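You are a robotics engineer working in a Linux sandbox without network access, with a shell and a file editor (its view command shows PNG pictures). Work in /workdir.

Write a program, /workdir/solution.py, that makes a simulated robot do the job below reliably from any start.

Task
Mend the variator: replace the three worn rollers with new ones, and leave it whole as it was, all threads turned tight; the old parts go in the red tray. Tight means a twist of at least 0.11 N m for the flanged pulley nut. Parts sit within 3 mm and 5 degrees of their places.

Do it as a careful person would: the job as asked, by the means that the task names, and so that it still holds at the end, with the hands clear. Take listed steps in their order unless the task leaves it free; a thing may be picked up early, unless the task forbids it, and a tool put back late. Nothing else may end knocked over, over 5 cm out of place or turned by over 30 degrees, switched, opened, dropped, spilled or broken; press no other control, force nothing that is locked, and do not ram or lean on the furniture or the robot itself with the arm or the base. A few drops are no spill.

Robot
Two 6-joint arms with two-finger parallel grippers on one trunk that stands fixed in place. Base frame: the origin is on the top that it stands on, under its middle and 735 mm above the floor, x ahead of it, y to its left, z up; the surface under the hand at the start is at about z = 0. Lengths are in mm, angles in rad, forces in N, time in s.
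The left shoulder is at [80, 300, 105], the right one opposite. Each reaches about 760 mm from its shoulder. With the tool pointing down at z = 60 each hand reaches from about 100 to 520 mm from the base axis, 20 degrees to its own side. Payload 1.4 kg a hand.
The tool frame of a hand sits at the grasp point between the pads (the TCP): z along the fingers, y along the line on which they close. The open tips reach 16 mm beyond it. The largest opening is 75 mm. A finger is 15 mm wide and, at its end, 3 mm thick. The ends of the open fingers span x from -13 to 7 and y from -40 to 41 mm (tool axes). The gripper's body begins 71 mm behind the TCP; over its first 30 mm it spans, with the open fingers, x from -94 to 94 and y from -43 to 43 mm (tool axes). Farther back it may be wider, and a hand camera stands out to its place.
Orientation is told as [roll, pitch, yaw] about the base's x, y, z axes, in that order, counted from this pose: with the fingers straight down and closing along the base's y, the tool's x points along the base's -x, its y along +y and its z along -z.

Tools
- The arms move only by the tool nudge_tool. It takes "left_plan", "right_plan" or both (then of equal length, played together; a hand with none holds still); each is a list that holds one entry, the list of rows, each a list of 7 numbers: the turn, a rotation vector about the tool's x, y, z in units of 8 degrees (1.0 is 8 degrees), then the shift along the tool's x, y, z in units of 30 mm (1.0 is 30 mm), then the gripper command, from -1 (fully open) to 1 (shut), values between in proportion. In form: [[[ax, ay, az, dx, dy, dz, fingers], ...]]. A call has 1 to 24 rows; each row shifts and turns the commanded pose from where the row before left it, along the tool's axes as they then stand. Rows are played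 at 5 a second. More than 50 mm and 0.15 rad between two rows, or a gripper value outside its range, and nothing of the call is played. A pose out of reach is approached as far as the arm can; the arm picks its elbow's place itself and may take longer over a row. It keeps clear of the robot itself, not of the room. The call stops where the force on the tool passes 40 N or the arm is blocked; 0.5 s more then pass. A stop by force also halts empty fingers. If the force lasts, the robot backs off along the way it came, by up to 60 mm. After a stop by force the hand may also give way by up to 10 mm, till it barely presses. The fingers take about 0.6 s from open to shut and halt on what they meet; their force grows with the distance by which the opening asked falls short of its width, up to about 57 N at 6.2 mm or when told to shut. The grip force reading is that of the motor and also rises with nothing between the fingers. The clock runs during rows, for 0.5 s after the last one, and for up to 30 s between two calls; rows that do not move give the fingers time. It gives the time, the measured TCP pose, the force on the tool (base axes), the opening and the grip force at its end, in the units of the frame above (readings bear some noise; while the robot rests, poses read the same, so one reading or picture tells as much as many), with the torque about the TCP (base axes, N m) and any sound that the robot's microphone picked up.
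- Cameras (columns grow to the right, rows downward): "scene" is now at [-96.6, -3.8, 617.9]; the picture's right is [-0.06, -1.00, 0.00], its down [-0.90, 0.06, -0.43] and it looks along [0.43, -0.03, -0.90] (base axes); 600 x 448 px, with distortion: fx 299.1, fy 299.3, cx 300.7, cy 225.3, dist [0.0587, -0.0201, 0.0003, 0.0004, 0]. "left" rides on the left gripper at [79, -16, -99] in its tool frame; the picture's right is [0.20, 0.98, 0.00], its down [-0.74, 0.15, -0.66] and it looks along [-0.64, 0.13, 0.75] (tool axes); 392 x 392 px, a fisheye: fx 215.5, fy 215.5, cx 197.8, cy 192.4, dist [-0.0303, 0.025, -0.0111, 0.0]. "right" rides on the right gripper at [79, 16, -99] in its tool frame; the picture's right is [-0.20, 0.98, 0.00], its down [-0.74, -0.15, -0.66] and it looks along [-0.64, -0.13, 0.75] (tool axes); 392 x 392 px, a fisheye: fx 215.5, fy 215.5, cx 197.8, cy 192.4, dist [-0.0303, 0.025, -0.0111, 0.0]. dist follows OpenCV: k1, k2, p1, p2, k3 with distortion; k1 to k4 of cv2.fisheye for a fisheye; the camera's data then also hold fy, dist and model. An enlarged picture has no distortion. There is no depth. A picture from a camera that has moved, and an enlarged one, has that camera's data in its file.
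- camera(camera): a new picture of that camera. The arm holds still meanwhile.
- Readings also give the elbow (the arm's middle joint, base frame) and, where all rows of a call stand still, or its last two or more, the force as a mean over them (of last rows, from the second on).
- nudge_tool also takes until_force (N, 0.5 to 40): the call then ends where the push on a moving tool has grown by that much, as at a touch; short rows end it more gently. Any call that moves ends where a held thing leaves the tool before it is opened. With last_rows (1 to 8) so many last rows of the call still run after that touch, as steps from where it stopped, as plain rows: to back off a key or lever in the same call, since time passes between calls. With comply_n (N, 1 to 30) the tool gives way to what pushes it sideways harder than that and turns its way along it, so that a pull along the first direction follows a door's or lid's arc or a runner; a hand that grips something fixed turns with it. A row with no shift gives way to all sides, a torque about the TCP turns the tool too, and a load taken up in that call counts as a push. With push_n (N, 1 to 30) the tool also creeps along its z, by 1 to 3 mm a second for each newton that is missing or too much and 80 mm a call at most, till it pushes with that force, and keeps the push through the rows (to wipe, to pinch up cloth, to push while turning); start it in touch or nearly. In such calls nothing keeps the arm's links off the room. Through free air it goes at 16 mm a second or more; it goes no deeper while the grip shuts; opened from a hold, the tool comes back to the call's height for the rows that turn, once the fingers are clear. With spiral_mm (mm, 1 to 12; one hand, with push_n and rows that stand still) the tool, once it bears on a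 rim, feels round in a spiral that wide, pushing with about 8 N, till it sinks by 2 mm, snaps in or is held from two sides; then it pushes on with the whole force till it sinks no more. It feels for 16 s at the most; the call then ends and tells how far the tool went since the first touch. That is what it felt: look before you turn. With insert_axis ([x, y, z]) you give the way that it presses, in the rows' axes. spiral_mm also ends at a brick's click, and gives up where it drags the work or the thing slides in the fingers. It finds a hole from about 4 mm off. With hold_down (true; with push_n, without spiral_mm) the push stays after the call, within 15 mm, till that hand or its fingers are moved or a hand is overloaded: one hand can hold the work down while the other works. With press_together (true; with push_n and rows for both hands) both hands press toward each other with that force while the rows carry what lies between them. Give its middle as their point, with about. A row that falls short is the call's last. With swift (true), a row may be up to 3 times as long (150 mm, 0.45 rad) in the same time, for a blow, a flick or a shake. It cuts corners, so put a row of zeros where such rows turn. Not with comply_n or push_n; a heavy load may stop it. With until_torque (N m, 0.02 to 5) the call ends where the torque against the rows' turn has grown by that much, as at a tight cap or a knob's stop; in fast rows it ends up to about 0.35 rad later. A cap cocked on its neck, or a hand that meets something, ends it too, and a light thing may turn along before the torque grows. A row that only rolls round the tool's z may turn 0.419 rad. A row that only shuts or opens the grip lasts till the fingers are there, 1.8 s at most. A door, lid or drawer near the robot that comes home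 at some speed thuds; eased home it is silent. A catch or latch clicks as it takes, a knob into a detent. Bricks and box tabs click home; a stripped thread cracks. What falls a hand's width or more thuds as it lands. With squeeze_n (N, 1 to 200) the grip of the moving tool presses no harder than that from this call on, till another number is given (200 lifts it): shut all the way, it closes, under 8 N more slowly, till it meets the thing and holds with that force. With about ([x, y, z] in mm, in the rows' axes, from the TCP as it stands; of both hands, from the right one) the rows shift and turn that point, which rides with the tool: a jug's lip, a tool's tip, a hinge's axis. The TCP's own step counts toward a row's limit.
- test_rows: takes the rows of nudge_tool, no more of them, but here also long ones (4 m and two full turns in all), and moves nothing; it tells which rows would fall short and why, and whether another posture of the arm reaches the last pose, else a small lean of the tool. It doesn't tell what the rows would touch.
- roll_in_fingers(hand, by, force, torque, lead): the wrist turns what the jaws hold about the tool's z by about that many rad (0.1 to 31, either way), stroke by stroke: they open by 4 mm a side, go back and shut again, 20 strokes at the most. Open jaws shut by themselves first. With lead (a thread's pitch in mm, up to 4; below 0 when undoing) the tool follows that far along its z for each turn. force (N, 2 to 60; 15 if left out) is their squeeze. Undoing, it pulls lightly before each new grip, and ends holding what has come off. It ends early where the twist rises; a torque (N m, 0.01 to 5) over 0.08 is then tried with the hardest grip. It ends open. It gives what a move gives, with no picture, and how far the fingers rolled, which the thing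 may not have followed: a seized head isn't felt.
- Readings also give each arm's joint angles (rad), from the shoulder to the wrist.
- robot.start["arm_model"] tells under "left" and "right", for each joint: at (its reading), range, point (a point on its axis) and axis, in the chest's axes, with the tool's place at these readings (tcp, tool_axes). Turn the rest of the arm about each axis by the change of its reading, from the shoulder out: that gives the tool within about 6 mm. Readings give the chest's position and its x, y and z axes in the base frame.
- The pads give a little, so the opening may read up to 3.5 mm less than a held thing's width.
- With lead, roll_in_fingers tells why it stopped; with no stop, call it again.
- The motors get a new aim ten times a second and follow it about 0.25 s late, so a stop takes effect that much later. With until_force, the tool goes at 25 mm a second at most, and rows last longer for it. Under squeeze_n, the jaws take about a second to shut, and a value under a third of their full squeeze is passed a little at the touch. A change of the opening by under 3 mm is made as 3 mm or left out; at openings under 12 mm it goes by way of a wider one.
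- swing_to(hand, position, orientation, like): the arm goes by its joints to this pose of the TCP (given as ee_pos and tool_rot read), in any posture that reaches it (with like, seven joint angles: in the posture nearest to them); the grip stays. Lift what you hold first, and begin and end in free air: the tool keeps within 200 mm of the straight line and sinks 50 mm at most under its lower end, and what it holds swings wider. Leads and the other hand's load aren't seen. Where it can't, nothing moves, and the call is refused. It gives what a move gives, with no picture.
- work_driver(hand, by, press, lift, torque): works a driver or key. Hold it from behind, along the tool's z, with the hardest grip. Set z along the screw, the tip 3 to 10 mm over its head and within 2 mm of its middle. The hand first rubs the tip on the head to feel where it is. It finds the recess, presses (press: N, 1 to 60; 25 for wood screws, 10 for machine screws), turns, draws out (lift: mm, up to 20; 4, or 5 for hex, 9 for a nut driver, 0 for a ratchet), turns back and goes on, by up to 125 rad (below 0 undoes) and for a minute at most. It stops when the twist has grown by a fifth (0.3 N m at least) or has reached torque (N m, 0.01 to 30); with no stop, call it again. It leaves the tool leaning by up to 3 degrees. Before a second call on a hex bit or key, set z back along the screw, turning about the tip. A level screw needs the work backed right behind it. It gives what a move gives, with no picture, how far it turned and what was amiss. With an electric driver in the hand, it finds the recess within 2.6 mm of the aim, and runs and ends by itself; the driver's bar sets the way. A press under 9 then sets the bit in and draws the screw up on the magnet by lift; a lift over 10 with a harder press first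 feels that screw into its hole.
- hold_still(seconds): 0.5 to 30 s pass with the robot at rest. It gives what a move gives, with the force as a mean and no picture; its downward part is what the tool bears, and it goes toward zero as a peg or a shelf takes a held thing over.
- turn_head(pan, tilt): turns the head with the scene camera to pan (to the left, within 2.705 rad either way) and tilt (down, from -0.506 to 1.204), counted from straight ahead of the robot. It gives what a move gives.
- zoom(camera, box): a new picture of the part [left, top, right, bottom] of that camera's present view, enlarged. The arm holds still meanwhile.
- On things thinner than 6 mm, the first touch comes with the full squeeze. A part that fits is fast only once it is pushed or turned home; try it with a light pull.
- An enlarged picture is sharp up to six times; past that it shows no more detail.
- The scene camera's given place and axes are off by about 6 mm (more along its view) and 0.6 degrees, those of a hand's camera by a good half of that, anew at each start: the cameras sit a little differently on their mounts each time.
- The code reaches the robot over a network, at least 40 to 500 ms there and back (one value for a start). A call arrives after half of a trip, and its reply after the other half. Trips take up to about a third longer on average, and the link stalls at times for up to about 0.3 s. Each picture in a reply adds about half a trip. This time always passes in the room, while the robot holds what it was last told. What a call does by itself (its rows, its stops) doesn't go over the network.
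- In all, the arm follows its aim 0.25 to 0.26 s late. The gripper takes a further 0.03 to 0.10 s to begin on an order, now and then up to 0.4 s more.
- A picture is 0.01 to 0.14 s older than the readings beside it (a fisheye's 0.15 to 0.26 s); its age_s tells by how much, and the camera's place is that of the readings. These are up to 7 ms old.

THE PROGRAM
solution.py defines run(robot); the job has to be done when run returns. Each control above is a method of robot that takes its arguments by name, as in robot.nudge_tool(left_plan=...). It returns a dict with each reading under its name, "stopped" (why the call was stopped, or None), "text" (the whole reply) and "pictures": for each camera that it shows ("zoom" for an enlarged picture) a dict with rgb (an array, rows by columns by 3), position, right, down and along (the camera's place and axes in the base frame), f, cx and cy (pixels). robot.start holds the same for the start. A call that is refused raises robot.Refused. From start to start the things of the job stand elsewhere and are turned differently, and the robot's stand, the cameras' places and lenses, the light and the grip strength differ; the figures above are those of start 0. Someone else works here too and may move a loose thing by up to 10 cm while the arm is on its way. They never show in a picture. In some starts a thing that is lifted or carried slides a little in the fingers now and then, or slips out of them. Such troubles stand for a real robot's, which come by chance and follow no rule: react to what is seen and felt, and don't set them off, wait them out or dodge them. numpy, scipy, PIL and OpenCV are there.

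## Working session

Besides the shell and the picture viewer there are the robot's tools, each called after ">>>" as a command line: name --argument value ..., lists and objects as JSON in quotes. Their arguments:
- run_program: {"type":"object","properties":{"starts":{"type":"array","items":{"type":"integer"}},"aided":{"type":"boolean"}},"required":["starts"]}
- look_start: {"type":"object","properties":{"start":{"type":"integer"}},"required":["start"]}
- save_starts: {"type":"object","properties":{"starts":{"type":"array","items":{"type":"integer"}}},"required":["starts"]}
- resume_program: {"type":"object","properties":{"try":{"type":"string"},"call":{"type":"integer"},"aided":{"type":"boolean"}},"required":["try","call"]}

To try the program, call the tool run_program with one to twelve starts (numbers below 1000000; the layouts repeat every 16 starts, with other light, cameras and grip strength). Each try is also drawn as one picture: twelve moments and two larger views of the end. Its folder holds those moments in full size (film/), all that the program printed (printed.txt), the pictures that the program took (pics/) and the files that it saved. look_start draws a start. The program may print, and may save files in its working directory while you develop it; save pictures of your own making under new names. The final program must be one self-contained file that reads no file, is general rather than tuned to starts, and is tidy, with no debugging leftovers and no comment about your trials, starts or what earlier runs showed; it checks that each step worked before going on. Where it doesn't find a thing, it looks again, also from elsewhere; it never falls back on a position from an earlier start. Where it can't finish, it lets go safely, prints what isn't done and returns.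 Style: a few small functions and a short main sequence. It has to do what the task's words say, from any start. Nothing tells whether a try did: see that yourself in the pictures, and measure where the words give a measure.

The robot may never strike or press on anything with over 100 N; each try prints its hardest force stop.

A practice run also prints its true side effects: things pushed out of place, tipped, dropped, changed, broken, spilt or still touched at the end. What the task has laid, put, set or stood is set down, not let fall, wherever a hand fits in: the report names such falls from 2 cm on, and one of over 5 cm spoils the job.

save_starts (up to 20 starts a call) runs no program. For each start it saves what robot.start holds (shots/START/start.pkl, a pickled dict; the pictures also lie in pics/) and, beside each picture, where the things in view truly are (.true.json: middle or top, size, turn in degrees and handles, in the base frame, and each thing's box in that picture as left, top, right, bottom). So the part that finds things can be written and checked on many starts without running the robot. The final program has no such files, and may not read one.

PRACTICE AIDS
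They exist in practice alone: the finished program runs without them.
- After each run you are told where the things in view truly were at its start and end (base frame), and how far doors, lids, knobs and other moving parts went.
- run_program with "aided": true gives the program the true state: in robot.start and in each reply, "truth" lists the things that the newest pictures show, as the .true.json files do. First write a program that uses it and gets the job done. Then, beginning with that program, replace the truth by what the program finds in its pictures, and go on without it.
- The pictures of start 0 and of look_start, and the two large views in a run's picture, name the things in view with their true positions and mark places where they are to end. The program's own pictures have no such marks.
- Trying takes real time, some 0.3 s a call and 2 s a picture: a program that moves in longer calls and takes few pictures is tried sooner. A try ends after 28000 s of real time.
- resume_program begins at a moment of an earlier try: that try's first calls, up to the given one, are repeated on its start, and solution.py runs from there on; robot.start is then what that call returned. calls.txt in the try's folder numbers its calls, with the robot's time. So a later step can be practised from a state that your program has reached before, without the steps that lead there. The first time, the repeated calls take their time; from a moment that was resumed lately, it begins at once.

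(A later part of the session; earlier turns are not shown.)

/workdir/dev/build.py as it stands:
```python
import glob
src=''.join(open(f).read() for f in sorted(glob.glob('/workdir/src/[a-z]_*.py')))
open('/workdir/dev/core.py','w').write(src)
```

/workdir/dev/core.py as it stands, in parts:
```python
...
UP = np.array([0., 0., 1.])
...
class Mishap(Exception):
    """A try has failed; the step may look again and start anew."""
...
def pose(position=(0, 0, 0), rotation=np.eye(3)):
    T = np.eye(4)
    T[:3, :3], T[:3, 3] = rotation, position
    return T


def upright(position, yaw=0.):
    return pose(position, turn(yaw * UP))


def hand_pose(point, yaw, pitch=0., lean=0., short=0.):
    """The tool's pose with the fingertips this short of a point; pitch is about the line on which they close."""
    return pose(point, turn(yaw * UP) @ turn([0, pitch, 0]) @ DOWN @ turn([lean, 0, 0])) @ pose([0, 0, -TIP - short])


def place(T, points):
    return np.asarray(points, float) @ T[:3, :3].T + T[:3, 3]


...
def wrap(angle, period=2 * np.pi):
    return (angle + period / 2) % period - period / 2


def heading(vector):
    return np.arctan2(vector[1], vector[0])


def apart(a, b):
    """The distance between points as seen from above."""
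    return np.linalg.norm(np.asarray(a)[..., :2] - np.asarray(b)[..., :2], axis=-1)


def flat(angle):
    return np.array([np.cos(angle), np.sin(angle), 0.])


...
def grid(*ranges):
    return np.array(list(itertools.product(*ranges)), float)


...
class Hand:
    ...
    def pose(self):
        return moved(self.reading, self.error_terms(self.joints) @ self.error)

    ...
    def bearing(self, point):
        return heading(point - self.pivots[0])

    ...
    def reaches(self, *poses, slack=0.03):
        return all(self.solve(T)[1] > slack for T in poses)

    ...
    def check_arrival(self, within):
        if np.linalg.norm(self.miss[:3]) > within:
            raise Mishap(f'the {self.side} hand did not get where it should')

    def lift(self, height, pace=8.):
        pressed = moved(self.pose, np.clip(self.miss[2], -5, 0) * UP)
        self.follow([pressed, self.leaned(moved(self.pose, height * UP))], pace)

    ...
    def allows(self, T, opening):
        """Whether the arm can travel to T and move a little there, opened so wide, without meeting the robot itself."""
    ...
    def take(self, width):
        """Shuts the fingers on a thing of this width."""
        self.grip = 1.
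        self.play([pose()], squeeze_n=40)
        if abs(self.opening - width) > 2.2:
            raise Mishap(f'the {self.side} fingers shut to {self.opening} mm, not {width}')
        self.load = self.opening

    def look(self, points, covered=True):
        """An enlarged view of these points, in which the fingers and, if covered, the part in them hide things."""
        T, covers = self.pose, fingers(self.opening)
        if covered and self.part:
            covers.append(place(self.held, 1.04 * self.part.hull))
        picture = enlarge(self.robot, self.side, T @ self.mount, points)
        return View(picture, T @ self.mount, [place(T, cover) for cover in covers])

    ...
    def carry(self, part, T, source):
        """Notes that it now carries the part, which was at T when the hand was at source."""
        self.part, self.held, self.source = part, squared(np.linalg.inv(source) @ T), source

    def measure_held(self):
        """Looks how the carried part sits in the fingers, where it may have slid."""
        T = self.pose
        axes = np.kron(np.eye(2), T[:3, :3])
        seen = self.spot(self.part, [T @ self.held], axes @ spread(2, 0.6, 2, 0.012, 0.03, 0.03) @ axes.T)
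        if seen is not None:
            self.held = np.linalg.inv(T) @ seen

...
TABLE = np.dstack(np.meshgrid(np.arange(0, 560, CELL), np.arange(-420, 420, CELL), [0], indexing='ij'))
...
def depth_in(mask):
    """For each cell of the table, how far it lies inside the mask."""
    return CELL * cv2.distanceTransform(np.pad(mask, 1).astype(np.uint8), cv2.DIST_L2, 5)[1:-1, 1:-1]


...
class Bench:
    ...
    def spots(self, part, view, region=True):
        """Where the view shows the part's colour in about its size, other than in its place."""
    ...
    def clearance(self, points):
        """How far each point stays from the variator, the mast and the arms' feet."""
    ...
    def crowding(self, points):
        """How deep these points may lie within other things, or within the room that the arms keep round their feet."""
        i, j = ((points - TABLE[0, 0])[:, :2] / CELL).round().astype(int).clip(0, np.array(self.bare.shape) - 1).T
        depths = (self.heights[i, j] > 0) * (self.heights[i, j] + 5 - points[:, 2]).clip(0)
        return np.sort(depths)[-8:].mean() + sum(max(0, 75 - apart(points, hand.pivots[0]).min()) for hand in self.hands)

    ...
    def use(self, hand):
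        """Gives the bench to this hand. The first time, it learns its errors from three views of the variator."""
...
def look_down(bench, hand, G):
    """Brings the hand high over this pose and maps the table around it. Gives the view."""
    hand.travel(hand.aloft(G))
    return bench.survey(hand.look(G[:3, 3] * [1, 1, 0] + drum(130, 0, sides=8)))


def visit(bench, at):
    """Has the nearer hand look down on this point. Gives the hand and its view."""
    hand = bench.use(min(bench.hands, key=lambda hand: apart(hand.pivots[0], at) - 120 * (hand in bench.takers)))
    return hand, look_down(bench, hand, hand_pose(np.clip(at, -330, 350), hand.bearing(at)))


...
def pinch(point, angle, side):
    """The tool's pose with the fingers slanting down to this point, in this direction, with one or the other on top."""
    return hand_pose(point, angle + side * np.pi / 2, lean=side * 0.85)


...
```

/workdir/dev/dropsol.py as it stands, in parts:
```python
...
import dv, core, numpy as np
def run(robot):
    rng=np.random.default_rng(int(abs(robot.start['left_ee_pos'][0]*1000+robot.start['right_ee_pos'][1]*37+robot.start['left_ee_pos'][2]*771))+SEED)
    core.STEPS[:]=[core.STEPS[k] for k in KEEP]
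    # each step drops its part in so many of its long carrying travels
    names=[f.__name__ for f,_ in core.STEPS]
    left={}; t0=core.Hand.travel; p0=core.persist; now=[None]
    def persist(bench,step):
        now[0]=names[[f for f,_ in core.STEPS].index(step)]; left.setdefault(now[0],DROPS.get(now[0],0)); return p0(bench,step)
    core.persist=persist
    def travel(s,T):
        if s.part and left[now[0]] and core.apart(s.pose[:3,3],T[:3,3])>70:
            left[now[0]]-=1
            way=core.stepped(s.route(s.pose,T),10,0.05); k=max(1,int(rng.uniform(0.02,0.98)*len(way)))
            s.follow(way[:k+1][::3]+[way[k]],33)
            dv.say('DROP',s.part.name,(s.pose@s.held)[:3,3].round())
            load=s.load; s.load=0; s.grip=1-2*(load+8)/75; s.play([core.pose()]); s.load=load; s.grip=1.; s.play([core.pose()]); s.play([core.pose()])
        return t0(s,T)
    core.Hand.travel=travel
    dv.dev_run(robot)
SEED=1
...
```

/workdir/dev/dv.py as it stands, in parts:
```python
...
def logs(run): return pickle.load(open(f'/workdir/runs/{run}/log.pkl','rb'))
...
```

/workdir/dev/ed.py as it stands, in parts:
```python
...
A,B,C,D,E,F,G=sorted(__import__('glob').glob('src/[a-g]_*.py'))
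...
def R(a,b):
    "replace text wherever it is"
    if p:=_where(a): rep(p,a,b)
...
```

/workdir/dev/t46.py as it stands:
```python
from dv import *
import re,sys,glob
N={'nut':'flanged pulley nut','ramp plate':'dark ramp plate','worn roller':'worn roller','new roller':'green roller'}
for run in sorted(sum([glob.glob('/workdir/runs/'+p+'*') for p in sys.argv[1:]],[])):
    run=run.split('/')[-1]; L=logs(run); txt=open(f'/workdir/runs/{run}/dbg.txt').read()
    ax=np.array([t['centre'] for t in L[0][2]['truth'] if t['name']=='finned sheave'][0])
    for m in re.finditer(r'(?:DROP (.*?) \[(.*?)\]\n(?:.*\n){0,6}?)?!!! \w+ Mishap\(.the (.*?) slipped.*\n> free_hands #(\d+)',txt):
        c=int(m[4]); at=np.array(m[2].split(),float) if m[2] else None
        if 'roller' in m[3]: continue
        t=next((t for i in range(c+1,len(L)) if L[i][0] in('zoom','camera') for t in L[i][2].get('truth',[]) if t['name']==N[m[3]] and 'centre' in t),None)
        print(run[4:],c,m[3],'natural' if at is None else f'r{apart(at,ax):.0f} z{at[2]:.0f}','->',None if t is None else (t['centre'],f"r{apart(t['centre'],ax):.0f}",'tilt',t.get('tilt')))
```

```bash
cd /workdir; grep "^      #" runs/029_start43/dbg.txt | awk '{n=substr($1,2)+0; if(n>=161 && n<=176) print}' | cut -c1-200; sed -n 120,200p dev/dv.py; cat dev/t47.py; ls runs/029_start43 runs/029_start43/film | head -40
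```

```text
      #161 t350 l tip[140.9 -33.4  35.5] rpy[ 48.2   0.1 179.4] F[-0.  1. -0.] Tz-0.01 w35.9  9  
      #163 t353 l tip[141.6 -34.2  22.7] rpy[ 49.    0.2 179.5] F[0. 0. 2.] Tz0.01 w35.9  8  
      #164 t355 l tip[143.  -44.8  36.8] rpy[ 52.6   1.  179.2] F[0. 0. 2.] Tz0.01 w2.1  1 {'squeeze_n': 40} 
      #165 t357 l tip[140.8 -29.3  50. ] rpy[ 47.1  -0.5 179.6] F[-0.  0. -3.] Tz-0.01 w1.9  6  
      #166 t360 l tip[147.7 -27.6 192.6] rpy[ 46.8  -0.7 179.8] F[-1.  2. -4.] Tz0.03 w1.9  10  
      #169 t364 l tip[145.5   7.1  94.7] rpy[  48.8    0.1 -164.2] F[0. 0. 1.] Tz-0.03 w2.1  12  
      #170 t368 l tip[145.8   8.5  72. ] rpy[  48.6    0.1 -164.1] F[-1. -0.  0.] Tz0.02 w2.1  17  
      #171 t369 l tip[146.5   6.2  75. ] rpy[  49.6    0.3 -163.8] F[0. 2. 1.] Tz-0.04 w30.0  1  
      #172 t375 l tip[125.8  63.8  30.6] rpy[  51.1   -0.5 -163.5] F[ 2. -0. -0.] Tz-0.06 w30.0  23  
      #173 t377 l tip[126.6  64.5  63.1] rpy[  50.7   -0.4 -163.5] F[ 1. -1. -2.] Tz0.03 w30.0  6  
      #174 t382 l tip[359.6 266.  139. ] rpy[  3.8  -7.6 -24.7] F[-3.  1. -3.] Tz-0.05 w30.0  24  
      #175 t384 l tip[395.4 297.1 101. ] rpy[-0.1  0.6  0.1] F[ 1. -1.  1.] Tz-0.02 w30.0  8  
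        b=s.pose; r=s0(s,*a,**k); say(f'    sight #{n()} met {MET[0]:.2f} jump',six(step_to(b@pose([0,0,TIP]),s.pose@pose([0,0,TIP])))); return r
    H.sight=sight
    wrapm(H,'lower',lambda s,r,a,k: say('    lower',r,'miss',six(s.miss)))
    wrapm(H,'take',lambda s,r,a,k:0)
    wrapm(H,'allows',lambda s,r,a,k: say('    allows',r,s.side[0],place(a[0],[0,0,TIP]).round(),np.degrees(Rotation.from_matrix(a[0][:3,:3]@DOWN).as_euler('xyz')).round(),'open',round(a[1],1)))
    i0=core.View.__init__
    def init(s,picture,camera,covers=()):
        i0(s,picture,camera,covers); s.rgb=picture['rgb']; s.call=n(); VIEWS.append(s); [v.__dict__.pop('colours',0) for v in VIEWS[:-5]]
    core.View.__init__=init
    import types; S0=list(core.STEPS)
    for name,f in list(vars(core).items()):
        if isinstance(f,types.FunctionType) and (f.__code__.co_varnames[:1]==('bench',) or name in('comes_off','resists')) and name not in('nut_grip','channel_grip','persist','holds','fit_for_work','open_channels','found','likely_places','visit','resting_places','grips','grip_costs','identify'):
            def g(*a,_f=f,_n=name,**k):
                say(f'> {_n}',*[x.name for x in a if isinstance(x,core.Part)],f'#{n()}')
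                try: r=_f(*a,**k)
                except Exception as e:
                    if _n in [f.__name__ for f,_ in S0]+['free_hands']: say('!!!',_n,repr(e),'' if isinstance(e,core.Mishap) else traceback.format_exc())
                    raise
                if _n=='read_channels': say('  =',r,'posts',np.degrees(a[0].posts).round(1),'wood',a[0].wood)
                elif isinstance(r,np.ndarray) and r.shape==(4,4): say(f'  {_n} =',r[:3,3],'z',r[:3,2],'yaw %.1f'%np.degrees(heading(r[:3,0])))
                elif isinstance(r,(bool,np.bool_)): say(f'  {_n} = {r}')
                return r
            setattr(core,name,g)
    core.STEPS[:]=[(getattr(core,f.__name__),w) for f,w in core.STEPS]
def slim(r):
    r=dict(r); r.pop('text',0) if 0 else 0; return r
def finish(robot):
    robot.save(); say('cpu',_time.process_time())
    import shutil; shutil.copy(core.__file__,'core.py')
    for v in VIEWS: v.__dict__.pop('colours',0)
    pickle.dump(VIEWS,open('views.pkl','wb'))
def dev_run(robot,go=None,resume=None):
    robot=Resume(robot,*resume) if resume else Rec(robot); trace(robot)
    try: (go or core.run)(robot)
    except Exception: say(traceback.format_exc()); print(traceback.format_exc()[-600:])
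    finally: finish(robot)
def vws(run):
    out={}
    for v in pickle.load(open(f'/workdir/runs/{run}/views.pkl','rb')):
        w=View(dict(rgb=v.rgb,f=v.f,cx=v.middle[0],cy=v.middle[1]),v.camera,v.covers); w.rgb=v.rgb; out[v.call]=w
    return out
def label(im,t):
    im=np.ascontiguousarray(im); cv2.putText(im,str(t),(4,16),cv2.FONT_HERSHEY_SIMPLEX,.55,(255,255,0),1,cv2.LINE_AA); return im
class vws(dict):
    "views of a run by call number, built when asked for"
    def __init__(s,run): super().__init__((v.call,v) for v in pickle.load(open(f'/workdir/runs/{run}/views.pkl','rb')))
    def __getitem__(s,k):
        v=dict.__getitem__(s,k); w=View(dict(rgb=v.rgb,f=v.f,cx=v.middle[0],cy=v.middle[1]),v.camera,v.covers); w.rgb=v.rgb; w.call=k; return w
    def raw(s,k): return dict.__getitem__(s,k)
    def items(s): return ((k,s[k]) for k in s)
    def next(s,k): return s[min(j for j in s if j>=k)]
from dv import *
import sys
ims=[]
for a in sys.argv[2:]:
    run,ks=a.split(':'); V=vws(run)
    for k in ks.split(','):
        v=V[min(j for j in V if j>=int(k))]; im=v.rgb
        if im.shape[1]==600: im=cv2.resize(im,(525,392))[:,66:458] if v.f>900 else cv2.resize(im,(392,293))
        ims.append(label(im.copy(),f'{run[-2:]}:{v.call}'))
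    del V
tile(ims,int(sys.argv[1]))
runs/029_start43:
calls.txt
core.py
dbg.txt
film
film.png
log.pkl
pics
printed.txt
solution.py
views.pkl

runs/029_start43/film:
00_0s.png
01_25s.png
02_56s.png
03_97s.png
04_131s.png
05_166s.png
06_208s.png
07_264s.png
08_330s.png
09_435s.png
10_549s.png
11_659s.png
```

```bash
cd /workdir/dev; rm -f ../pics/a.png; python3 t47.py 4 029_start56:211,214,216,218,228,230,232,239
```

```text
(no output)
```

View /workdir/pics/a.png

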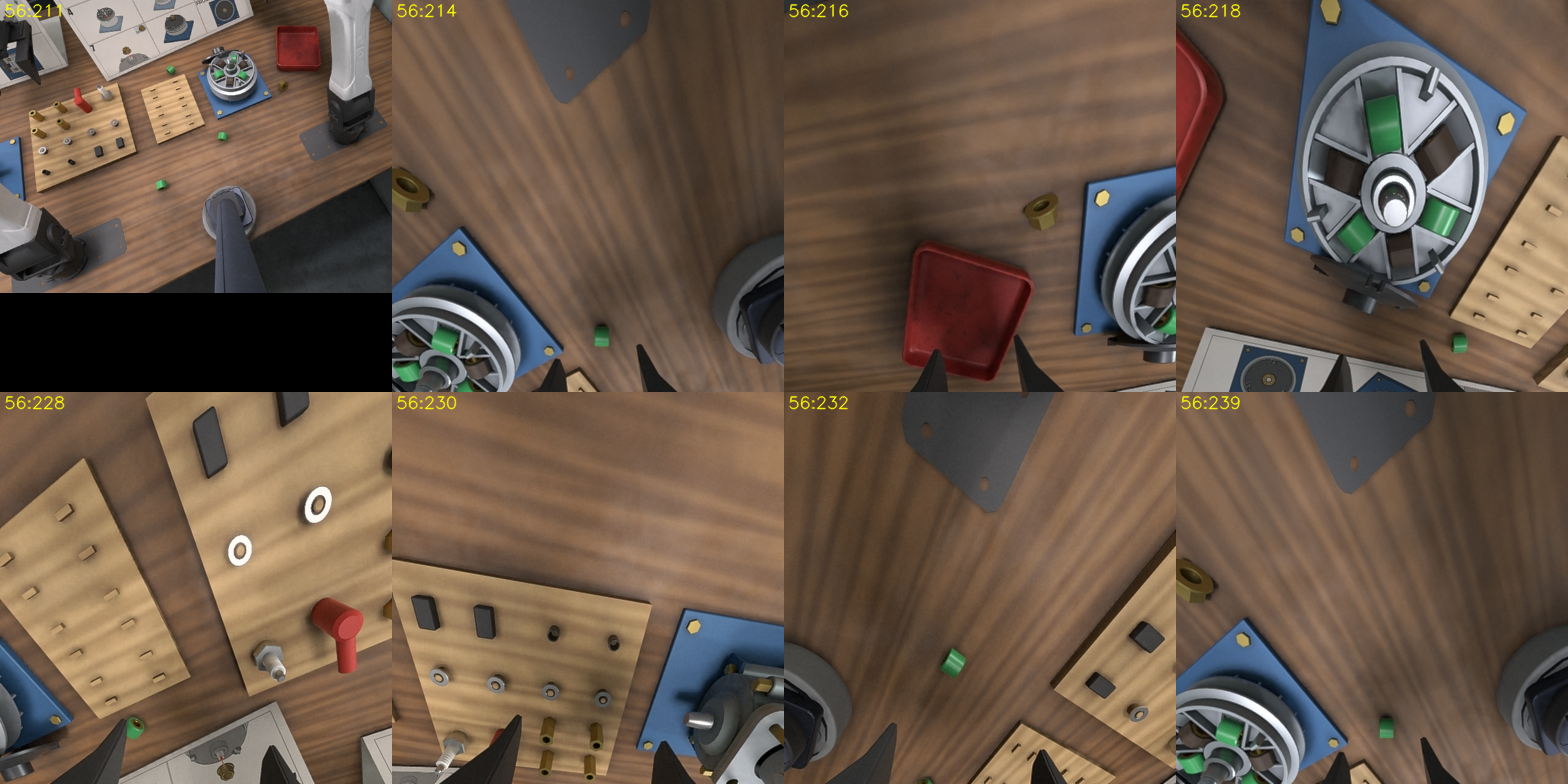

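```bash
cd /workdir; cat dev/ed.py | head -30; cat > /tmp/e1.py <<'EOF'
import sys; sys.path.insert(0,'/workdir/dev')
from ed import *
R('''def visit(bench, at):
    """Has the nearer hand look down on this point. Gives the hand and its view."""
    hand = bench.use(min(bench.hands, key=lambda hand: apart(hand.pivots[0], at) - 120 * (hand in bench.takers)))
    return hand, look_down(bench, hand, hand_pose(np.clip(at, -330, 350), hand.bearing(at)))


def likely_places(bench, part):''','''def visit(bench, at, aspect):
    """Has the nearer hand, turned by aspect, look down on this point. Gives the hand and its view."""
    hand = bench.use(min(bench.hands, key=lambda hand: apart(hand.pivots[0], at) - 120 * (hand in bench.takers)))
    return hand, look_down(bench, hand, hand_pose(np.clip(at, -330, 350), hand.bearing(at) + aspect))


def likely_places(bench, part, aspect):''')
R('''    for at in ((130, -100), (240, -290), (340, -110), (340, 100), (240, 290), (130, 100)):
        yield from bench.spots(part, visit(bench, np.r_[at, 0.])[1], depth_in(bench.open) > 10)[:2]


def inspect(bench, part, at):''','''    region = (depth_in(bench.open) > 10) | (apart(TABLE, bench.axis) < 130)
    for at in (bench.axis[:2] + (80, 0), (130, -100), (240, -290), (340, -130), (340, 130), (240, 290), (130, 100)):
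        with suppress(Mishap):
            yield from bench.spots(part, visit(bench, np.r_[at, 0.], aspect)[1], region)[:2]


def inspect(bench, part, at, aspect):''')
R("view = visit(bench, at)[0].look(","view = visit(bench, at, aspect)[0].look(")
R('''    for at in likely_places(bench, part):
        with suppress(Mishap):
            if (T := inspect(bench, part, at)) is not None:
                change = heading((np.linalg.inv(T) @ bench.laid.get(part, T))[:3, 0])
                return T @ upright((0, 0, 0), change - wrap(change, part.period)) if part.period else T
''','''    for aspect, at in ((aspect, at) for aspect in (0, 1.4, -1.4) for at in likely_places(bench, part, aspect)):
        with suppress(Mishap):
            if (T := inspect(bench, part, at, aspect)) is not None:
                change = heading((np.linalg.inv(T) @ bench.laid.get(part, T))[:3, 0])
                return T @ upright((0, 0, 0), change - wrap(change, part.period)) if part.period else T
''')
R('''    hand.take(width)
    hand.carry(part, T, hand.pose)
    bench.laid.pop(part, None)
    hand.lift(32)
    hand.check_arrival(15)
    hand.measure_held()''','''    hand.take(width)
    source = hand.pose
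    hand.lift(32)
    if hand.pose[2, 3] < G[2, 3] + 15:
        raise Mishap(f'the {part.name} does not come up')
    bench.laid.pop(part, None)
    hand.carry(part, T, source)
    hand.measure_held()''')
R("side = -np.sign(hand.source[2, 1])","side = np.sign(hand.source[2, 1])")
R("((2, 72), (-62, 22)))","((2, 72), (-40, 45)))")
R('''            if not bench.crowding(points) and bench.clearance(points).min() > 15 and hand.reaches(steep) and hand.allows(low, 30):''',
'''            if not bench.crowding(points) and bench.clearance(points).min() > 15 and all(hand.allows(G, 30) for G in (steep, low)):''')
EOF
python3 /tmp/e1.py; python3 dev/build.py
cat > dev/ressol.py <<'EOF'
import sys; sys.path.insert(0,'/workdir/dev')
import dv, dropsol
CASES=[('029_start42',153),('029_start43',143),('029_start56',209)]
def run(robot):
    for name,n in CASES:
        r=dv.logs(name)[n][2]
        if r.get('time')==robot.start.get('time') and r['left_ee_pos']==robot.start['left_ee_pos']: return dropsol.run(robot,(name,n))
    print('no case',robot.start.get('time'))
EOF
sed -i 's/^def run(robot):/def run(robot,resume=None):\n    start=dv.logs(resume[0])[0][2] if resume else robot.start/; s/int(abs(robot.start\[.left_ee_pos.\]\[0\]\*1000+robot.start\[.right_ee_pos.\]\[1\]\*37+robot.start\[.left_ee_pos.\]\[2\]\*771))/int(abs(start["left_ee_pos"][0]*1000+start["right_ee_pos"][1]*37+start["left_ee_pos"][2]*771))/; s/dv.dev_run(robot)/dv.dev_run(robot,resume=resume)/' dev/dropsol.py; cat dev/dropsol.py | head -8
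for x in 42:151,156 43:141,146 56:207,212; do sed -n "${x#*:}p" runs/029_start${x%:*}/calls.txt | cut -c1-90; cd dev; python3 -c "
import dv
L=dv.logs('029_start${x%:*}'); a,b=${x#*:}
print([(i,L[i][0],L[i][2].get('time')) for i in range(a-1,b)])"; cd ..; done
```

```text
import os; os.chdir('/workdir')
def sub(p,a,b,new):
    s=open(p).read(); i=s.index(a); j=s.index(b,i) if b else len(s); open(p,'w').write(s[:i]+new+s[j:])
def rep(p,a,b):
    s=open(p).read(); assert a in s,a; open(p,'w').write(s.replace(a,b))
A,B,C,D,E,F,G=sorted(__import__('glob').glob('src/[a-g]_*.py'))
def _where(a):
    hits=[p for p in (A,B,C,D,E,F,G) if a in open(p).read()]
    if len(hits)!=1: print('!!! NOT APPLIED',len(hits),a[:70].replace('\n','|')); return None
    return hits[0]
def R(a,b):
    "replace text wherever it is"
    if p:=_where(a): rep(p,a,b)
def S(a,b,new):
    "replace from a up to b wherever it is"
    if p:=_where(a): sub(p,a,b,new)
import sys; sys.path.insert(0,'/workdir/dev')
import dv, core, numpy as np
def run(robot,resume=None):
    start=dv.logs(resume[0])[0][2] if resume else robot.start
    rng=np.random.default_rng(int(abs(start["left_ee_pos"][0]*1000+start["right_ee_pos"][1]*37+start["left_ee_pos"][2]*771))+SEED)
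    core.STEPS[:]=[core.STEPS[k] for k in KEEP]
    # each step drops its part in so many of its long carrying travels
    names=[f.__name__ for f,_ in core.STEPS]
151 350.6 s nudge_tool
152 354.7 s nudge_tool
153 355.0 s zoom
154 355.5 s zoom
155 356.2 s zoom
156 361.0 s nudge_tool
[(150, 'nudge_tool', 349.4), (151, 'nudge_tool', 350.6), (152, 'nudge_tool', 354.7), (153, 'zoom', None), (154, 'zoom', None), (155, 'zoom', None)]
141 307.2 s nudge_tool
142 311.2 s nudge_tool
143 311.4 s zoom
144 311.8 s zoom
145 312.4 s zoom
146 316.7 s nudge_tool
[(140, 'nudge_tool', 305.8), (141, 'nudge_tool', 307.2), (142, 'nudge_tool', 311.2), (143, 'zoom', None), (144, 'zoom', None), (145, 'zoom', None)]
207 453.7 s nudge_tool
208 457.8 s nudge_tool
209 458.1 s zoom
210 458.6 s zoom
211 459.5 s zoom
212 460.1 s zoom
[(206, 'nudge_tool', 452.3), (207, 'nudge_tool', 453.7), (208, 'nudge_tool', 457.8), (209, 'zoom', None), (210, 'zoom', None), (211, 'zoom', None)]
```

```bash
cd /workdir; sed -i "s/^CASES=.*/CASES=[('029_start42',152),('029_start43',142),('029_start56',208)]/" dev/ressol.py; cp dev/ressol.py solution.py
```

```text
(no output)
```

>>> resume_program --try "029_start43" --call 142 --aided true

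```text
start 43: the program ran to its end; ended at 1170 s after 405 calls; force stops 0; side effects: none; picture: runs/030_start43/film.png
truly, at the start (base frame, mm): finned sheave middle [275.0, -20.0, 33.0], turned -90.0 degrees; sliding sheave middle [275.0, -20.0, 67.0], turned -90.0 degrees; green roller middle [146.0, -40.0, 10.0], turned 50.0 degrees; green roller middle [368.0, 55.0, 10.0], turned -156.0 degrees; green roller middle [93.0, 138.0, 10.0], turned -99.0 degrees; dark ramp plate middle [274.0, -20.0, 89.0], turned -90.0 degrees; flanged pulley nut middle [275.0, -20.0, 108.0], turned -90.0 degrees; red tray top [210.0, -217.0, 4.0], turned -108.0 degrees; red plug boot middle [362.0, 310.0, 40.0], turned 0.0 degrees; new spark plug middle [360.0, 260.0, 39.0], turned -90.0 degrees; tall head nut middle [370.0, 360.0, 32.0], turned -90.0 degrees; tall head nut middle [325.0, 360.0, 32.0], turned -90.0 degrees; thick head washer middle [285.0, 310.0, 27.0], turned -90.0 degrees; tall head nut middle [370.0, 410.0, 32.0], turned -90.0 degrees; thick head washer middle [285.0, 260.0, 27.0], turned -90.0 degrees; wooden peg board middle [300.0, 335.0, 15.0], turned -90.0 degrees
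truly, at the end (base frame, mm): finned sheave middle [275.0, -20.0, 33.0], turned -90.0 degrees; sliding sheave middle [275.0, -20.0, 67.0], turned -90.0 degrees; green roller middle [368.0, 55.0, 10.0], turned -156.0 degrees; green roller middle [93.0, 138.0, 10.0], turned -99.0 degrees; dark ramp plate middle [276.0, -20.0, 89.0], turned 151.0 degrees; flanged pulley nut middle [275.0, -20.0, 108.0], turned 51.0 degrees; red tray top [210.0, -218.0, 4.0], turned -109.0 degrees; red plug boot middle [362.0, 310.0, 40.0], turned 0.0 degrees; new spark plug middle [360.0, 260.0, 39.0], turned -90.0 degrees; tall head nut middle [370.0, 360.0, 32.0], turned -90.0 degrees; tall head nut middle [325.0, 360.0, 32.0], turned -90.0 degrees; thick head washer middle [285.0, 310.0, 27.0], turned -90.0 degrees; thick head washer middle [285.0, 260.0, 27.0], turned -90.0 degrees; tall head nut middle [370.0, 410.0, 32.0], turned -90.0 degrees; wooden peg board middle [300.0, 335.0, 15.0], turned -90.0 degrees; thick head washer middle [285.0, 360.0, 27.0], turned -90.0 degrees
A try failed: the nut slipped out of the right hand.
A try failed: the ramp plate slipped out of the right hand.
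A try failed: the ramp plate slipped out of the right hand.
A try failed: the left fingers shut to 10.9 mm, not 2.2.
A try failed: the left fingers shut to 11.3 mm, not 2.2.
A try failed: the ramp plate slipped out of the right hand.
A try failed: the nut slipped out of the right hand.
A try failed: the nut slipped out of the right hand.
The variator is mended.
```

```bash
cd /workdir; python3 dev/t46.py 030 | cut -c1-150; grep -v "^      #\|sight #" runs/030_start43/dbg.txt | sed -n '/DROP ramp/,$p' | grep -v "^> [^t]\|  = {\|allows False\|    go \|inspect =\|spots " | cut -c1-150 | head -80; cd dev; python3 - <<'EOF'
import dv
L=dv.logs('030_start43'); last=None
for i,(n,k,r) in enumerate(L):
    for t in r.get('truth',[]):
        if t['name']=='green roller' and abs(t['middle'][0]-146)<150 and t['middle'][2]<40 and abs(t['middle'][1]+40)<90 and t['middle'][0]<250:
            p=[round(x) for x in t['middle']]
            if p!=last: print(i,p); last=p
EOF
```

```text
start43 108 nut r30 z134 -> ([308.0, -155.0, 7.0], 'r139', 'tilt', 0)
start43 140 ramp plate r33 z118 -> ([136.0, -73.0, 12.0], 'r149', 'tilt', 180)
start43 205 ramp plate r12 z127 -> ([148.0, -18.0, 12.0], 'r127', 'tilt', 180)
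start43 296 ramp plate r133 z128 -> ([142.0, 15.0, 12.0], 'r138', 'tilt', 0)
start43 356 nut r139 z106 -> ([307.0, -156.0, 7.0], 'r140', 'tilt', 0)
start43 381 nut r63 z135 -> ([300.0, -116.0, 11.0], 'r99', 'tilt', 107)
DROP ramp plate [246. -36. 118.]
!!! take_off_plate Mishap('the ramp plate slipped out of the right hand') 
> take_off_plate #143
    identify ramp plate #148 at [142. -42.  12.] -> [140.6 -71.4  23.4] z [-0.01  0.01 -1.  ]
  seek = [140.55 -71.4   23.38] z [-0.01  0.01 -1.  ] yaw 152.6
    allows True l [141. -33.  20.] [ 49.   0. 180.] open 36
    spot ramp plate #160 met 0.64 at [140.4 -74.   25. ] z [ 0.    0.01 -1.  ] yaw 154.5 shift [-0.1 -2.6  1.7 -0.4 -0.9  1.9]
    spot ramp plate #162 met 0.57 at [140.5 -72.2  25.2] z [-0.   -0.01 -1.  ] yaw 151.9 shift [ 0.1  1.8  0.1 -1.1  0.3 -2.5]
    spot ramp plate #166 met 0.18 None
    held [-2.39  0.   44.48] z [-0.   -1.    0.05]
> turn_over #166
    allows True l [131.  -2.  72.] [-49.   0. -15.] open 30
    allows True l [142.  39.  45.] [-49.   0. -15.] open 30
    lower False miss [-2.23  3.31 -3.74  1.02  0.49  0.42]
> take_off_plate #180
    identify ramp plate #185 at [138. -38.  12.] -> [131.5 -13.9   1.1] z [ 0.   -0.01  1.  ]
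  seek = [131.55 -13.92   1.11] z [ 0.   -0.01  1.  ] yaw 15.5
  clear_away = True
  take_off_plate = True
    identify ramp plate #192 at [138. -38.  12.] -> [131.4 -13.8   1.4] z [ 0.   -0.01  1.  ]
  seek = [131.41 -13.81   1.35] z [ 0.   -0.01  1.  ] yaw 15.4
    allows True r [131. -14.  16.] [ 0.  0. 45.] open 41.6
    spot ramp plate #196 met 0.70 at [130.1 -13.2   1.1] z [ 0.01 -0.    1.  ] yaw 15.1 shift [-1.3  0.6 -0.2 -0.3  0.3 -0.3]
    spot ramp plate #198 met 0.65 at [129.9 -13.    1. ] z [0.01 0.   1.  ] yaw 15.1 shift [-0.3  0.2 -0.2 -0.3 -0.  -0.1]
    spot ramp plate #202 met 0.72 at [130.3 -13.8  29.5] z [0.01 0.01 1.  ] yaw 14.2 shift [-0.2  0.1 -0.2  0.3  0.5 -0.9]
    held [-0.18  0.22 28.82] z [-0.   -0.01 -1.  ]
DROP ramp plate [263. -18. 127.]
!!! put_on_plate Mishap('the ramp plate slipped out of the right hand') 
    identify ramp plate #213 at [158.  14.  12.] -> [153.1 -15.5  22.9] z [-0.    0.01 -1.  ]
  seek = [153.15 -15.46  22.88] z [-0.    0.01 -1.  ] yaw -128.0
    allows True l [143.  21.  20.] [-49.   0.  15.] open 36
    spot ramp plate #218 met 0.69 at [153.  -17.9  23.5] z [-0.01  0.01 -1.  ] yaw -128.1 shift [-0.2 -2.5  0.6 -0.   0.4 -0.1]
    spot ramp plate #220 met 0.72 at [151.8 -17.8  24.2] z [-0.01  0.01 -1.  ] yaw -127.2 shift [-1.2  0.1  0.7  0.1  0.1  0.8]
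   !! take the left fingers shut to 10.9 mm, not 2.2
!!! put_on_plate Mishap('the left fingers shut to 10.9 mm, not 2.2') 
    identify ramp plate #230 at [158.  14.  12.] -> [153.4 -16.3  22.8] z [-0.01  0.01 -1.  ]
  seek = [153.43 -16.32  22.84] z [-0.01  0.01 -1.  ] yaw -7.9
    allows True l [144.  20.  20.] [  49.    0. -165.] open 36
    spot ramp plate #236 met 0.60 at [153.4 -19.5  25. ] z [ 0.    0.01 -1.  ] yaw -7.0 shift [-0.  -3.1  2.2  0.  -0.5  0.9]
    spot ramp plate #238 met 0.65 at [152.3 -19.1  25.6] z [ 0.01 -0.01 -1.  ] yaw -7.6 shift [-1.1  0.3  0.6 -0.8 -0.5 -0.6]
   !! take the left fingers shut to 11.3 mm, not 2.2
!!! put_on_plate Mishap('the left fingers shut to 11.3 mm, not 2.2') 
    identify ramp plate #249 at [184. -14.  12.] -> [153.7 -18.5  23. ] z [-0.    0.01 -1.  ]
  seek = [153.74 -18.54  23.01] z [-0.    0.01 -1.  ] yaw -10.1
    allows True l [154.  19.  20.] [-49.   0.  -0.] open 36
    spot ramp plate #254 met 0.69 at [152.5 -20.7  23.2] z [-0.01  0.01 -1.  ] yaw -10.5 shift [-1.2 -2.1  0.2  0.2  0.3 -0.4]
    spot ramp plate #256 met 0.73 at [152.2 -20.4  23.5] z [-0.01  0.01 -1.  ] yaw -8.8 shift [-0.3  0.3  0.3  0.1  0.3  1.7]
    spot ramp plate #260 met 0.20 None
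    held [ 0.61 -0.   45.1 ] z [0.   1.   0.04]
> turn_over #260
    allows True l [133.  34.  72.] [  49.    0. -165.] open 30
    allows True l [121.  75.  45.] [  49.    0. -165.] open 30
    lower False miss [ 0.04  3.22 -4.38  1.16  0.29 -0.26]
  put_on_plate = False
    identify ramp plate #280 at [136.  -6.  12.] -> [137.   18.4   0.7] z [ 0.   -0.02  1.  ]
  seek = [136.99  18.41   0.71] z [ 0.   -0.02  1.  ] yaw -36.2
    allows True r [137.  18.  15.] [  0.  -6. 154.] open 41.6
    spot ramp plate #284 met 0.76 at [136.1  19.2   1.1] z [ 0. -0.  1.] yaw -36.3 shift [-0.9  0.8  0.4 -1.   0.1 -0.1]
    spot ramp plate #286 met 0.74 at [135.6  19.2   1.1] z [ 0. -0.  1.] yaw -36.3 shift [-0.4  0.   0.  -0.   0.1 -0. ]
    spot ramp plate #291 met 0.66 at [135.7  17.4  31.9] z [0. 0. 1.] yaw -36.4 shift [ 0.2 -0.3  0.3 -1.   0.2 -0. ]
    held [ 1.49  0.23 28.15] z [-0.1  -0.02 -0.99]
    spot ramp plate #292 met 0.66 at [135.7  17.4  31.9] z [0.   0.01 1.  ] yaw -36.4 shift [-0. -0. -0. -0.  0.  0.]
    held [ 1.5   0.25 28.2 ] z [-0.1  -0.02 -0.99]
    allows True r [  96. -120.   13.] [  0.  -6. 125.] open 42.3
DROP ramp plate [148.  19. 128.]
!!! put_on_plate Mishap('the ramp plate slipped out of the right hand') 
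    identify ramp plate #305 at [146.  -6.  12.] -> [146.   18.9   0.8] z [-0.   -0.01  1.  ]
  seek = [145.98  18.93   0.77] z [-0.   -0.01  1.  ] yaw -36.3
    allows True r [146.  19.  15.] [  0.   0. 113.] open 41.6
    spot ramp plate #309 met 0.78 at [145.   18.7   0.9] z [ 0.01 -0.    1.  ] yaw -36.1 shift [-1.  -0.2  0.1 -0.5  0.7  0.2]
    spot ramp plate #311 met 0.77 at [145.   18.9   1. ] z [ 0. -0.  1.] yaw -36.2 shift [ 0.   0.2  0.1 -0.  -0.3 -0.1]
    spot ramp plate #315 met 0.63 at [144.8  17.2  27.3] z [0.01 0.01 1.  ] yaw -36.2 shift [ 0.1 -0.4 -0.1 -0.3  0.2 -0.1]
    held [ 0.62  0.02 31.  ] z [-0.   -0.01 -1.  ]
    spot ramp plate #317 met 0.61 at [280.7 -16.7 123.8] z [-0.01 -0.03  1.  ] yaw -59.4 shift [ 0.  -0.  -0.2  0.3 -0.   0.1]
    held [ 0.62  0.01 31.16] z [ 0. -0. -1.]
    lower True miss [ 0.19  0.28  0.    0.26 -0.82  0.42]
  put_on_plate = False
  = None posts -57.5 wood [-0.43 -0.03  4.68]
    spot ramp plate #332 met 0.62 at [280.  -16.4  77.3] z [-0.02  0.02  1.  ] yaw 57.5 shift [ -0.9   0.5   0.3  -2.    0.6 117.5]
  on_shaft = [280.05 -16.41  77.28] z [-0.02  0.02  1.  ] yaw 57.5Traceback (most recent call last):
  File "<stdin>", line 5, in <module>
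KeyError: 'middle'
```

View /workdir/runs/030_start43/film.png

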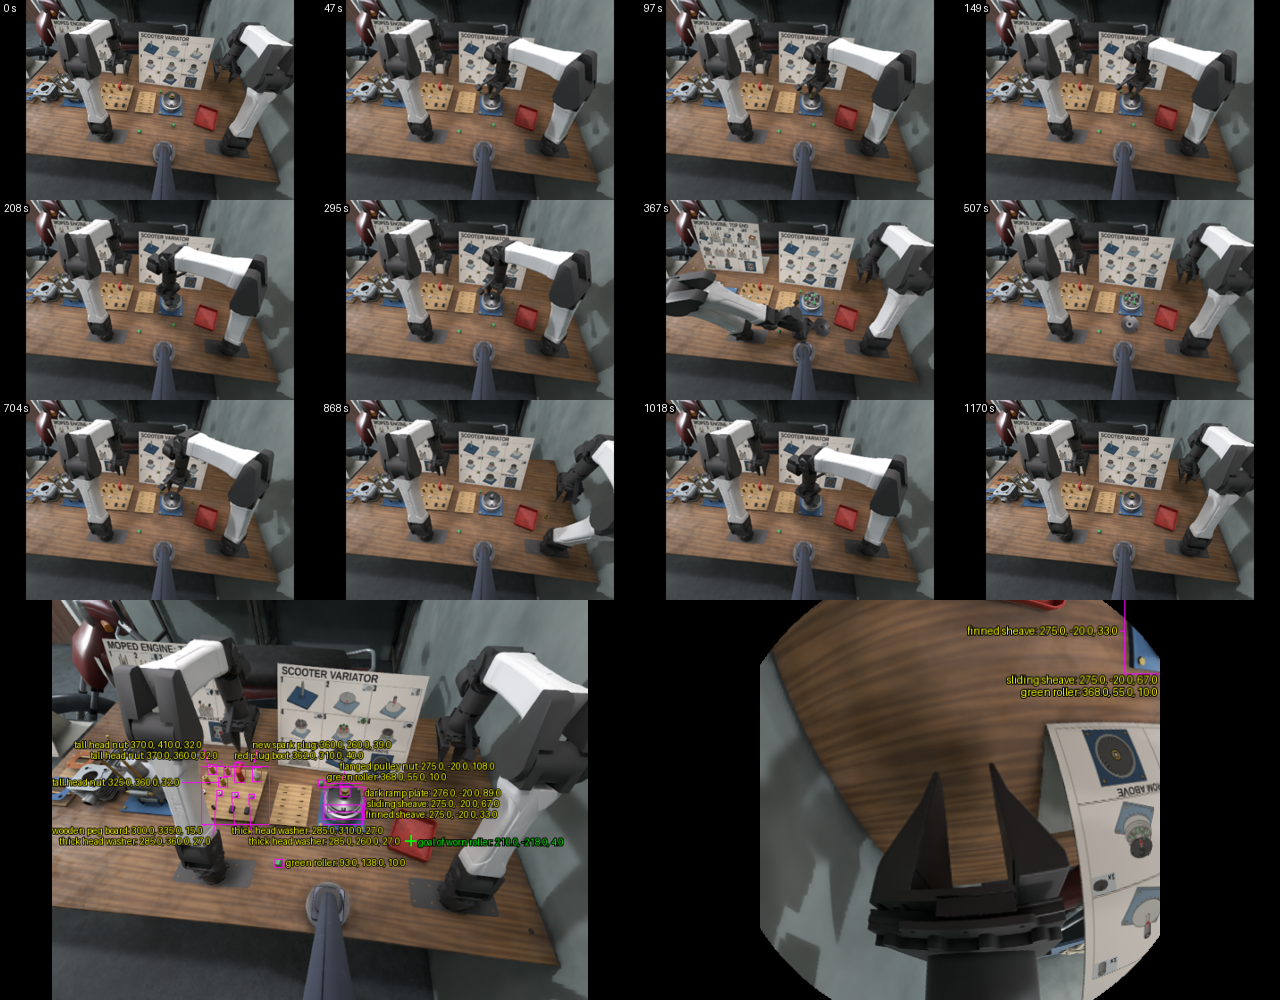

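```bash
cd /workdir; cat > /tmp/e2.py <<'EOF'
import sys; sys.path.insert(0,'/workdir/dev')
from ed import *
R('''    """Ways to pinch the rim of the plate that lies on its hub, in the form in which grips gives them."""
    ways = []
    for angle, side in grid(np.radians(np.arange(0, 360, 15)), (1, -1)):
        G = pinch(place(T, (3 * UP - 38 * flat(angle) @ T[:3, :3])), angle, side)
''','''    """Ways to pinch the plate that lies on its hub, between its slots, in the form in which grips gives them."""
    ways = []
    for slot, past, side in grid((0, 120, 240), range(24, 97, 12), (1, -1)):
        rim = place(T, 38 * flat(np.radians(slot + past)) + 3 * UP)
        angle = heading(T[:3, 3] - rim)
        G = pinch(rim, angle, side)
''')
EOF
python3 /tmp/e2.py; python3 dev/build.py
```

```text
(no output)
```

>>> resume_program --try "029_start56" --call 208 --aided true

```text
start 56: the program ran to its end; ended at 1420 s after 385 calls; force stops 0; side effects: none; picture: runs/031_start56/film.png
truly, at the start (base frame, mm): finned sheave middle [275.0, -120.0, 33.0], turned -90.0 degrees; sliding sheave middle [275.0, -120.0, 67.0], turned -90.0 degrees; green roller middle [141.0, -72.0, 10.0], turned 62.0 degrees; green roller middle [114.0, 107.0, 10.0], turned 85.0 degrees; green roller middle [380.0, 7.0, 10.0], turned -154.0 degrees; dark ramp plate middle [274.0, -120.0, 89.0], turned -90.0 degrees; flanged pulley nut middle [275.0, -120.0, 108.0], turned -90.0 degrees; red tray top [302.0, -310.0, 4.0], turned -116.0 degrees; tall head nut middle [370.0, 310.0, 32.0], turned -90.0 degrees; tall head nut middle [370.0, 260.0, 32.0], turned -90.0 degrees; tall head nut middle [325.0, 310.0, 32.0], turned -90.0 degrees; tall head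 nut middle [325.0, 260.0, 32.0], turned -90.0 degrees; red plug boot middle [362.0, 210.0, 40.0], turned 0.0 degrees; thick head washer middle [285.0, 310.0, 27.0], turned -90.0 degrees; thick head washer middle [285.0, 260.0, 27.0], turned -90.0 degrees; red tray middle [302.0, -310.0, 14.0], turned -116.0 degrees
truly, at the end (base frame, mm): finned sheave middle [275.0, -120.0, 33.0], turned -90.0 degrees; sliding sheave middle [275.0, -120.0, 67.0], turned -91.0 degrees; green roller middle [159.0, -45.0, 10.0], turned -123.0 degrees; green roller middle [114.0, 107.0, 10.0], turned 85.0 degrees; green roller middle [380.0, 7.0, 10.0], turned -154.0 degrees; dark ramp plate middle [274.0, -120.0, 89.0], turned -92.0 degrees; flanged pulley nut middle [275.0, -120.0, 108.0], turned 33.0 degrees; red tray top [302.0, -310.0, 4.0], turned -116.0 degrees; tall head nut middle [370.0, 310.0, 32.0], turned -90.0 degrees; tall head nut middle [370.0, 260.0, 32.0], turned -90.0 degrees; tall head nut middle [325.0, 310.0, 32.0], turned -90.0 degrees; tall head nut middle [325.0, 260.0, 32.0], turned -90.0 degrees; red plug boot middle [362.0, 210.0, 40.0], turned 0.0 degrees; thick head washer middle [285.0, 310.0, 27.0], turned -90.0 degrees; thick head washer middle [285.0, 260.0, 27.0], turned -90.0 degrees; red tray middle [302.0, -310.0, 14.0], turned -116.0 degrees
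A try failed: the nut slipped out of the right hand.
A try failed: the ramp plate slipped out of the right hand.
A try failed: the ramp plate slipped out of the right hand.
A try failed: the ramp plate slipped out of the right hand.
A try failed: the right fingers shut to 14.2 mm, not 27.6.
A try failed: the right camera does not show the ramp plate where it should be.
A try failed: the nut slipped out of the right hand.
A try failed: the nut slipped out of the right hand.
The variator is mended.
```

>>> resume_program --try "029_start42" --call 152 --aided true

```text
start 42: the program ran to its end; ended at 355 s after 0 calls; force stops 0; side effects: none; picture: runs/032_start42/film.png
truly, at the start (base frame, mm): finned sheave middle [275.0, 30.0, 33.0], turned -90.0 degrees; sliding sheave middle [275.0, 30.0, 67.0], turned -90.0 degrees; green roller middle [158.0, 59.0, 10.0], turned 0.0 degrees; green roller middle [145.0, -33.0, 10.0], turned -20.0 degrees; green roller middle [151.0, 107.0, 10.0], turned 2.0 degrees; dark ramp plate middle [274.0, 30.0, 89.0], turned -90.0 degrees; flanged pulley nut middle [275.0, 30.0, 108.0], turned -90.0 degrees; red tray top [245.0, -122.0, 4.0], turned -97.0 degrees; new spark plug middle [360.0, 310.0, 39.0], turned -90.0 degrees; red plug boot middle [362.0, 360.0, 40.0], turned 0.0 degrees; thick head washer middle [285.0, 310.0, 27.0], turned -90.0 degrees; tall head nut middle [370.0, 410.0, 32.0], turned -90.0 degrees; thick head washer middle [285.0, 360.0, 27.0], turned -90.0 degrees; tall head nut middle [325.0, 410.0, 32.0], turned -90.0 degrees; wooden peg board middle [300.0, 385.0, 15.0], turned -90.0 degrees; thick head washer middle [285.0, 410.0, 27.0], turned -90.0 degrees
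truly, at the end (base frame, mm): finned sheave middle [275.0, 30.0, 33.0], turned -90.0 degrees; steel boss middle [275.0, 30.0, 65.0], turned -90.0 degrees; sliding sheave middle [275.0, 30.0, 67.0], turned -90.0 degrees; green roller middle [158.0, 59.0, 10.0], turned 0.0 degrees; green roller middle [300.0, 16.0, 70.0], turned -30.0 degrees; green roller middle [145.0, -33.0, 10.0], turned -20.0 degrees; green roller middle [275.0, 60.0, 70.0], turned 90.0 degrees; green roller middle [151.0, 107.0, 10.0], turned 2.0 degrees; green roller middle [250.0, 15.0, 70.0], turned -150.0 degrees; dark ramp plate middle [87.0, 40.0, 12.0], turned 53.0 degrees; flanged pulley nut middle [182.0, 144.0, 7.0], turned 25.0 degrees; worn roller middle [275.0, 1.0, 70.0], turned -90.0 degrees; worn roller middle [301.0, 45.0, 70.0], turned 30.0 degrees; worn roller middle [250.0, 44.0, 70.0], turned 150.0 degrees; red tray top [245.0, -122.0, 4.0], turned -97.0 degrees; new spark plug middle [360.0, 310.0, 39.0], turned -90.0 degrees
no case 354.7
```

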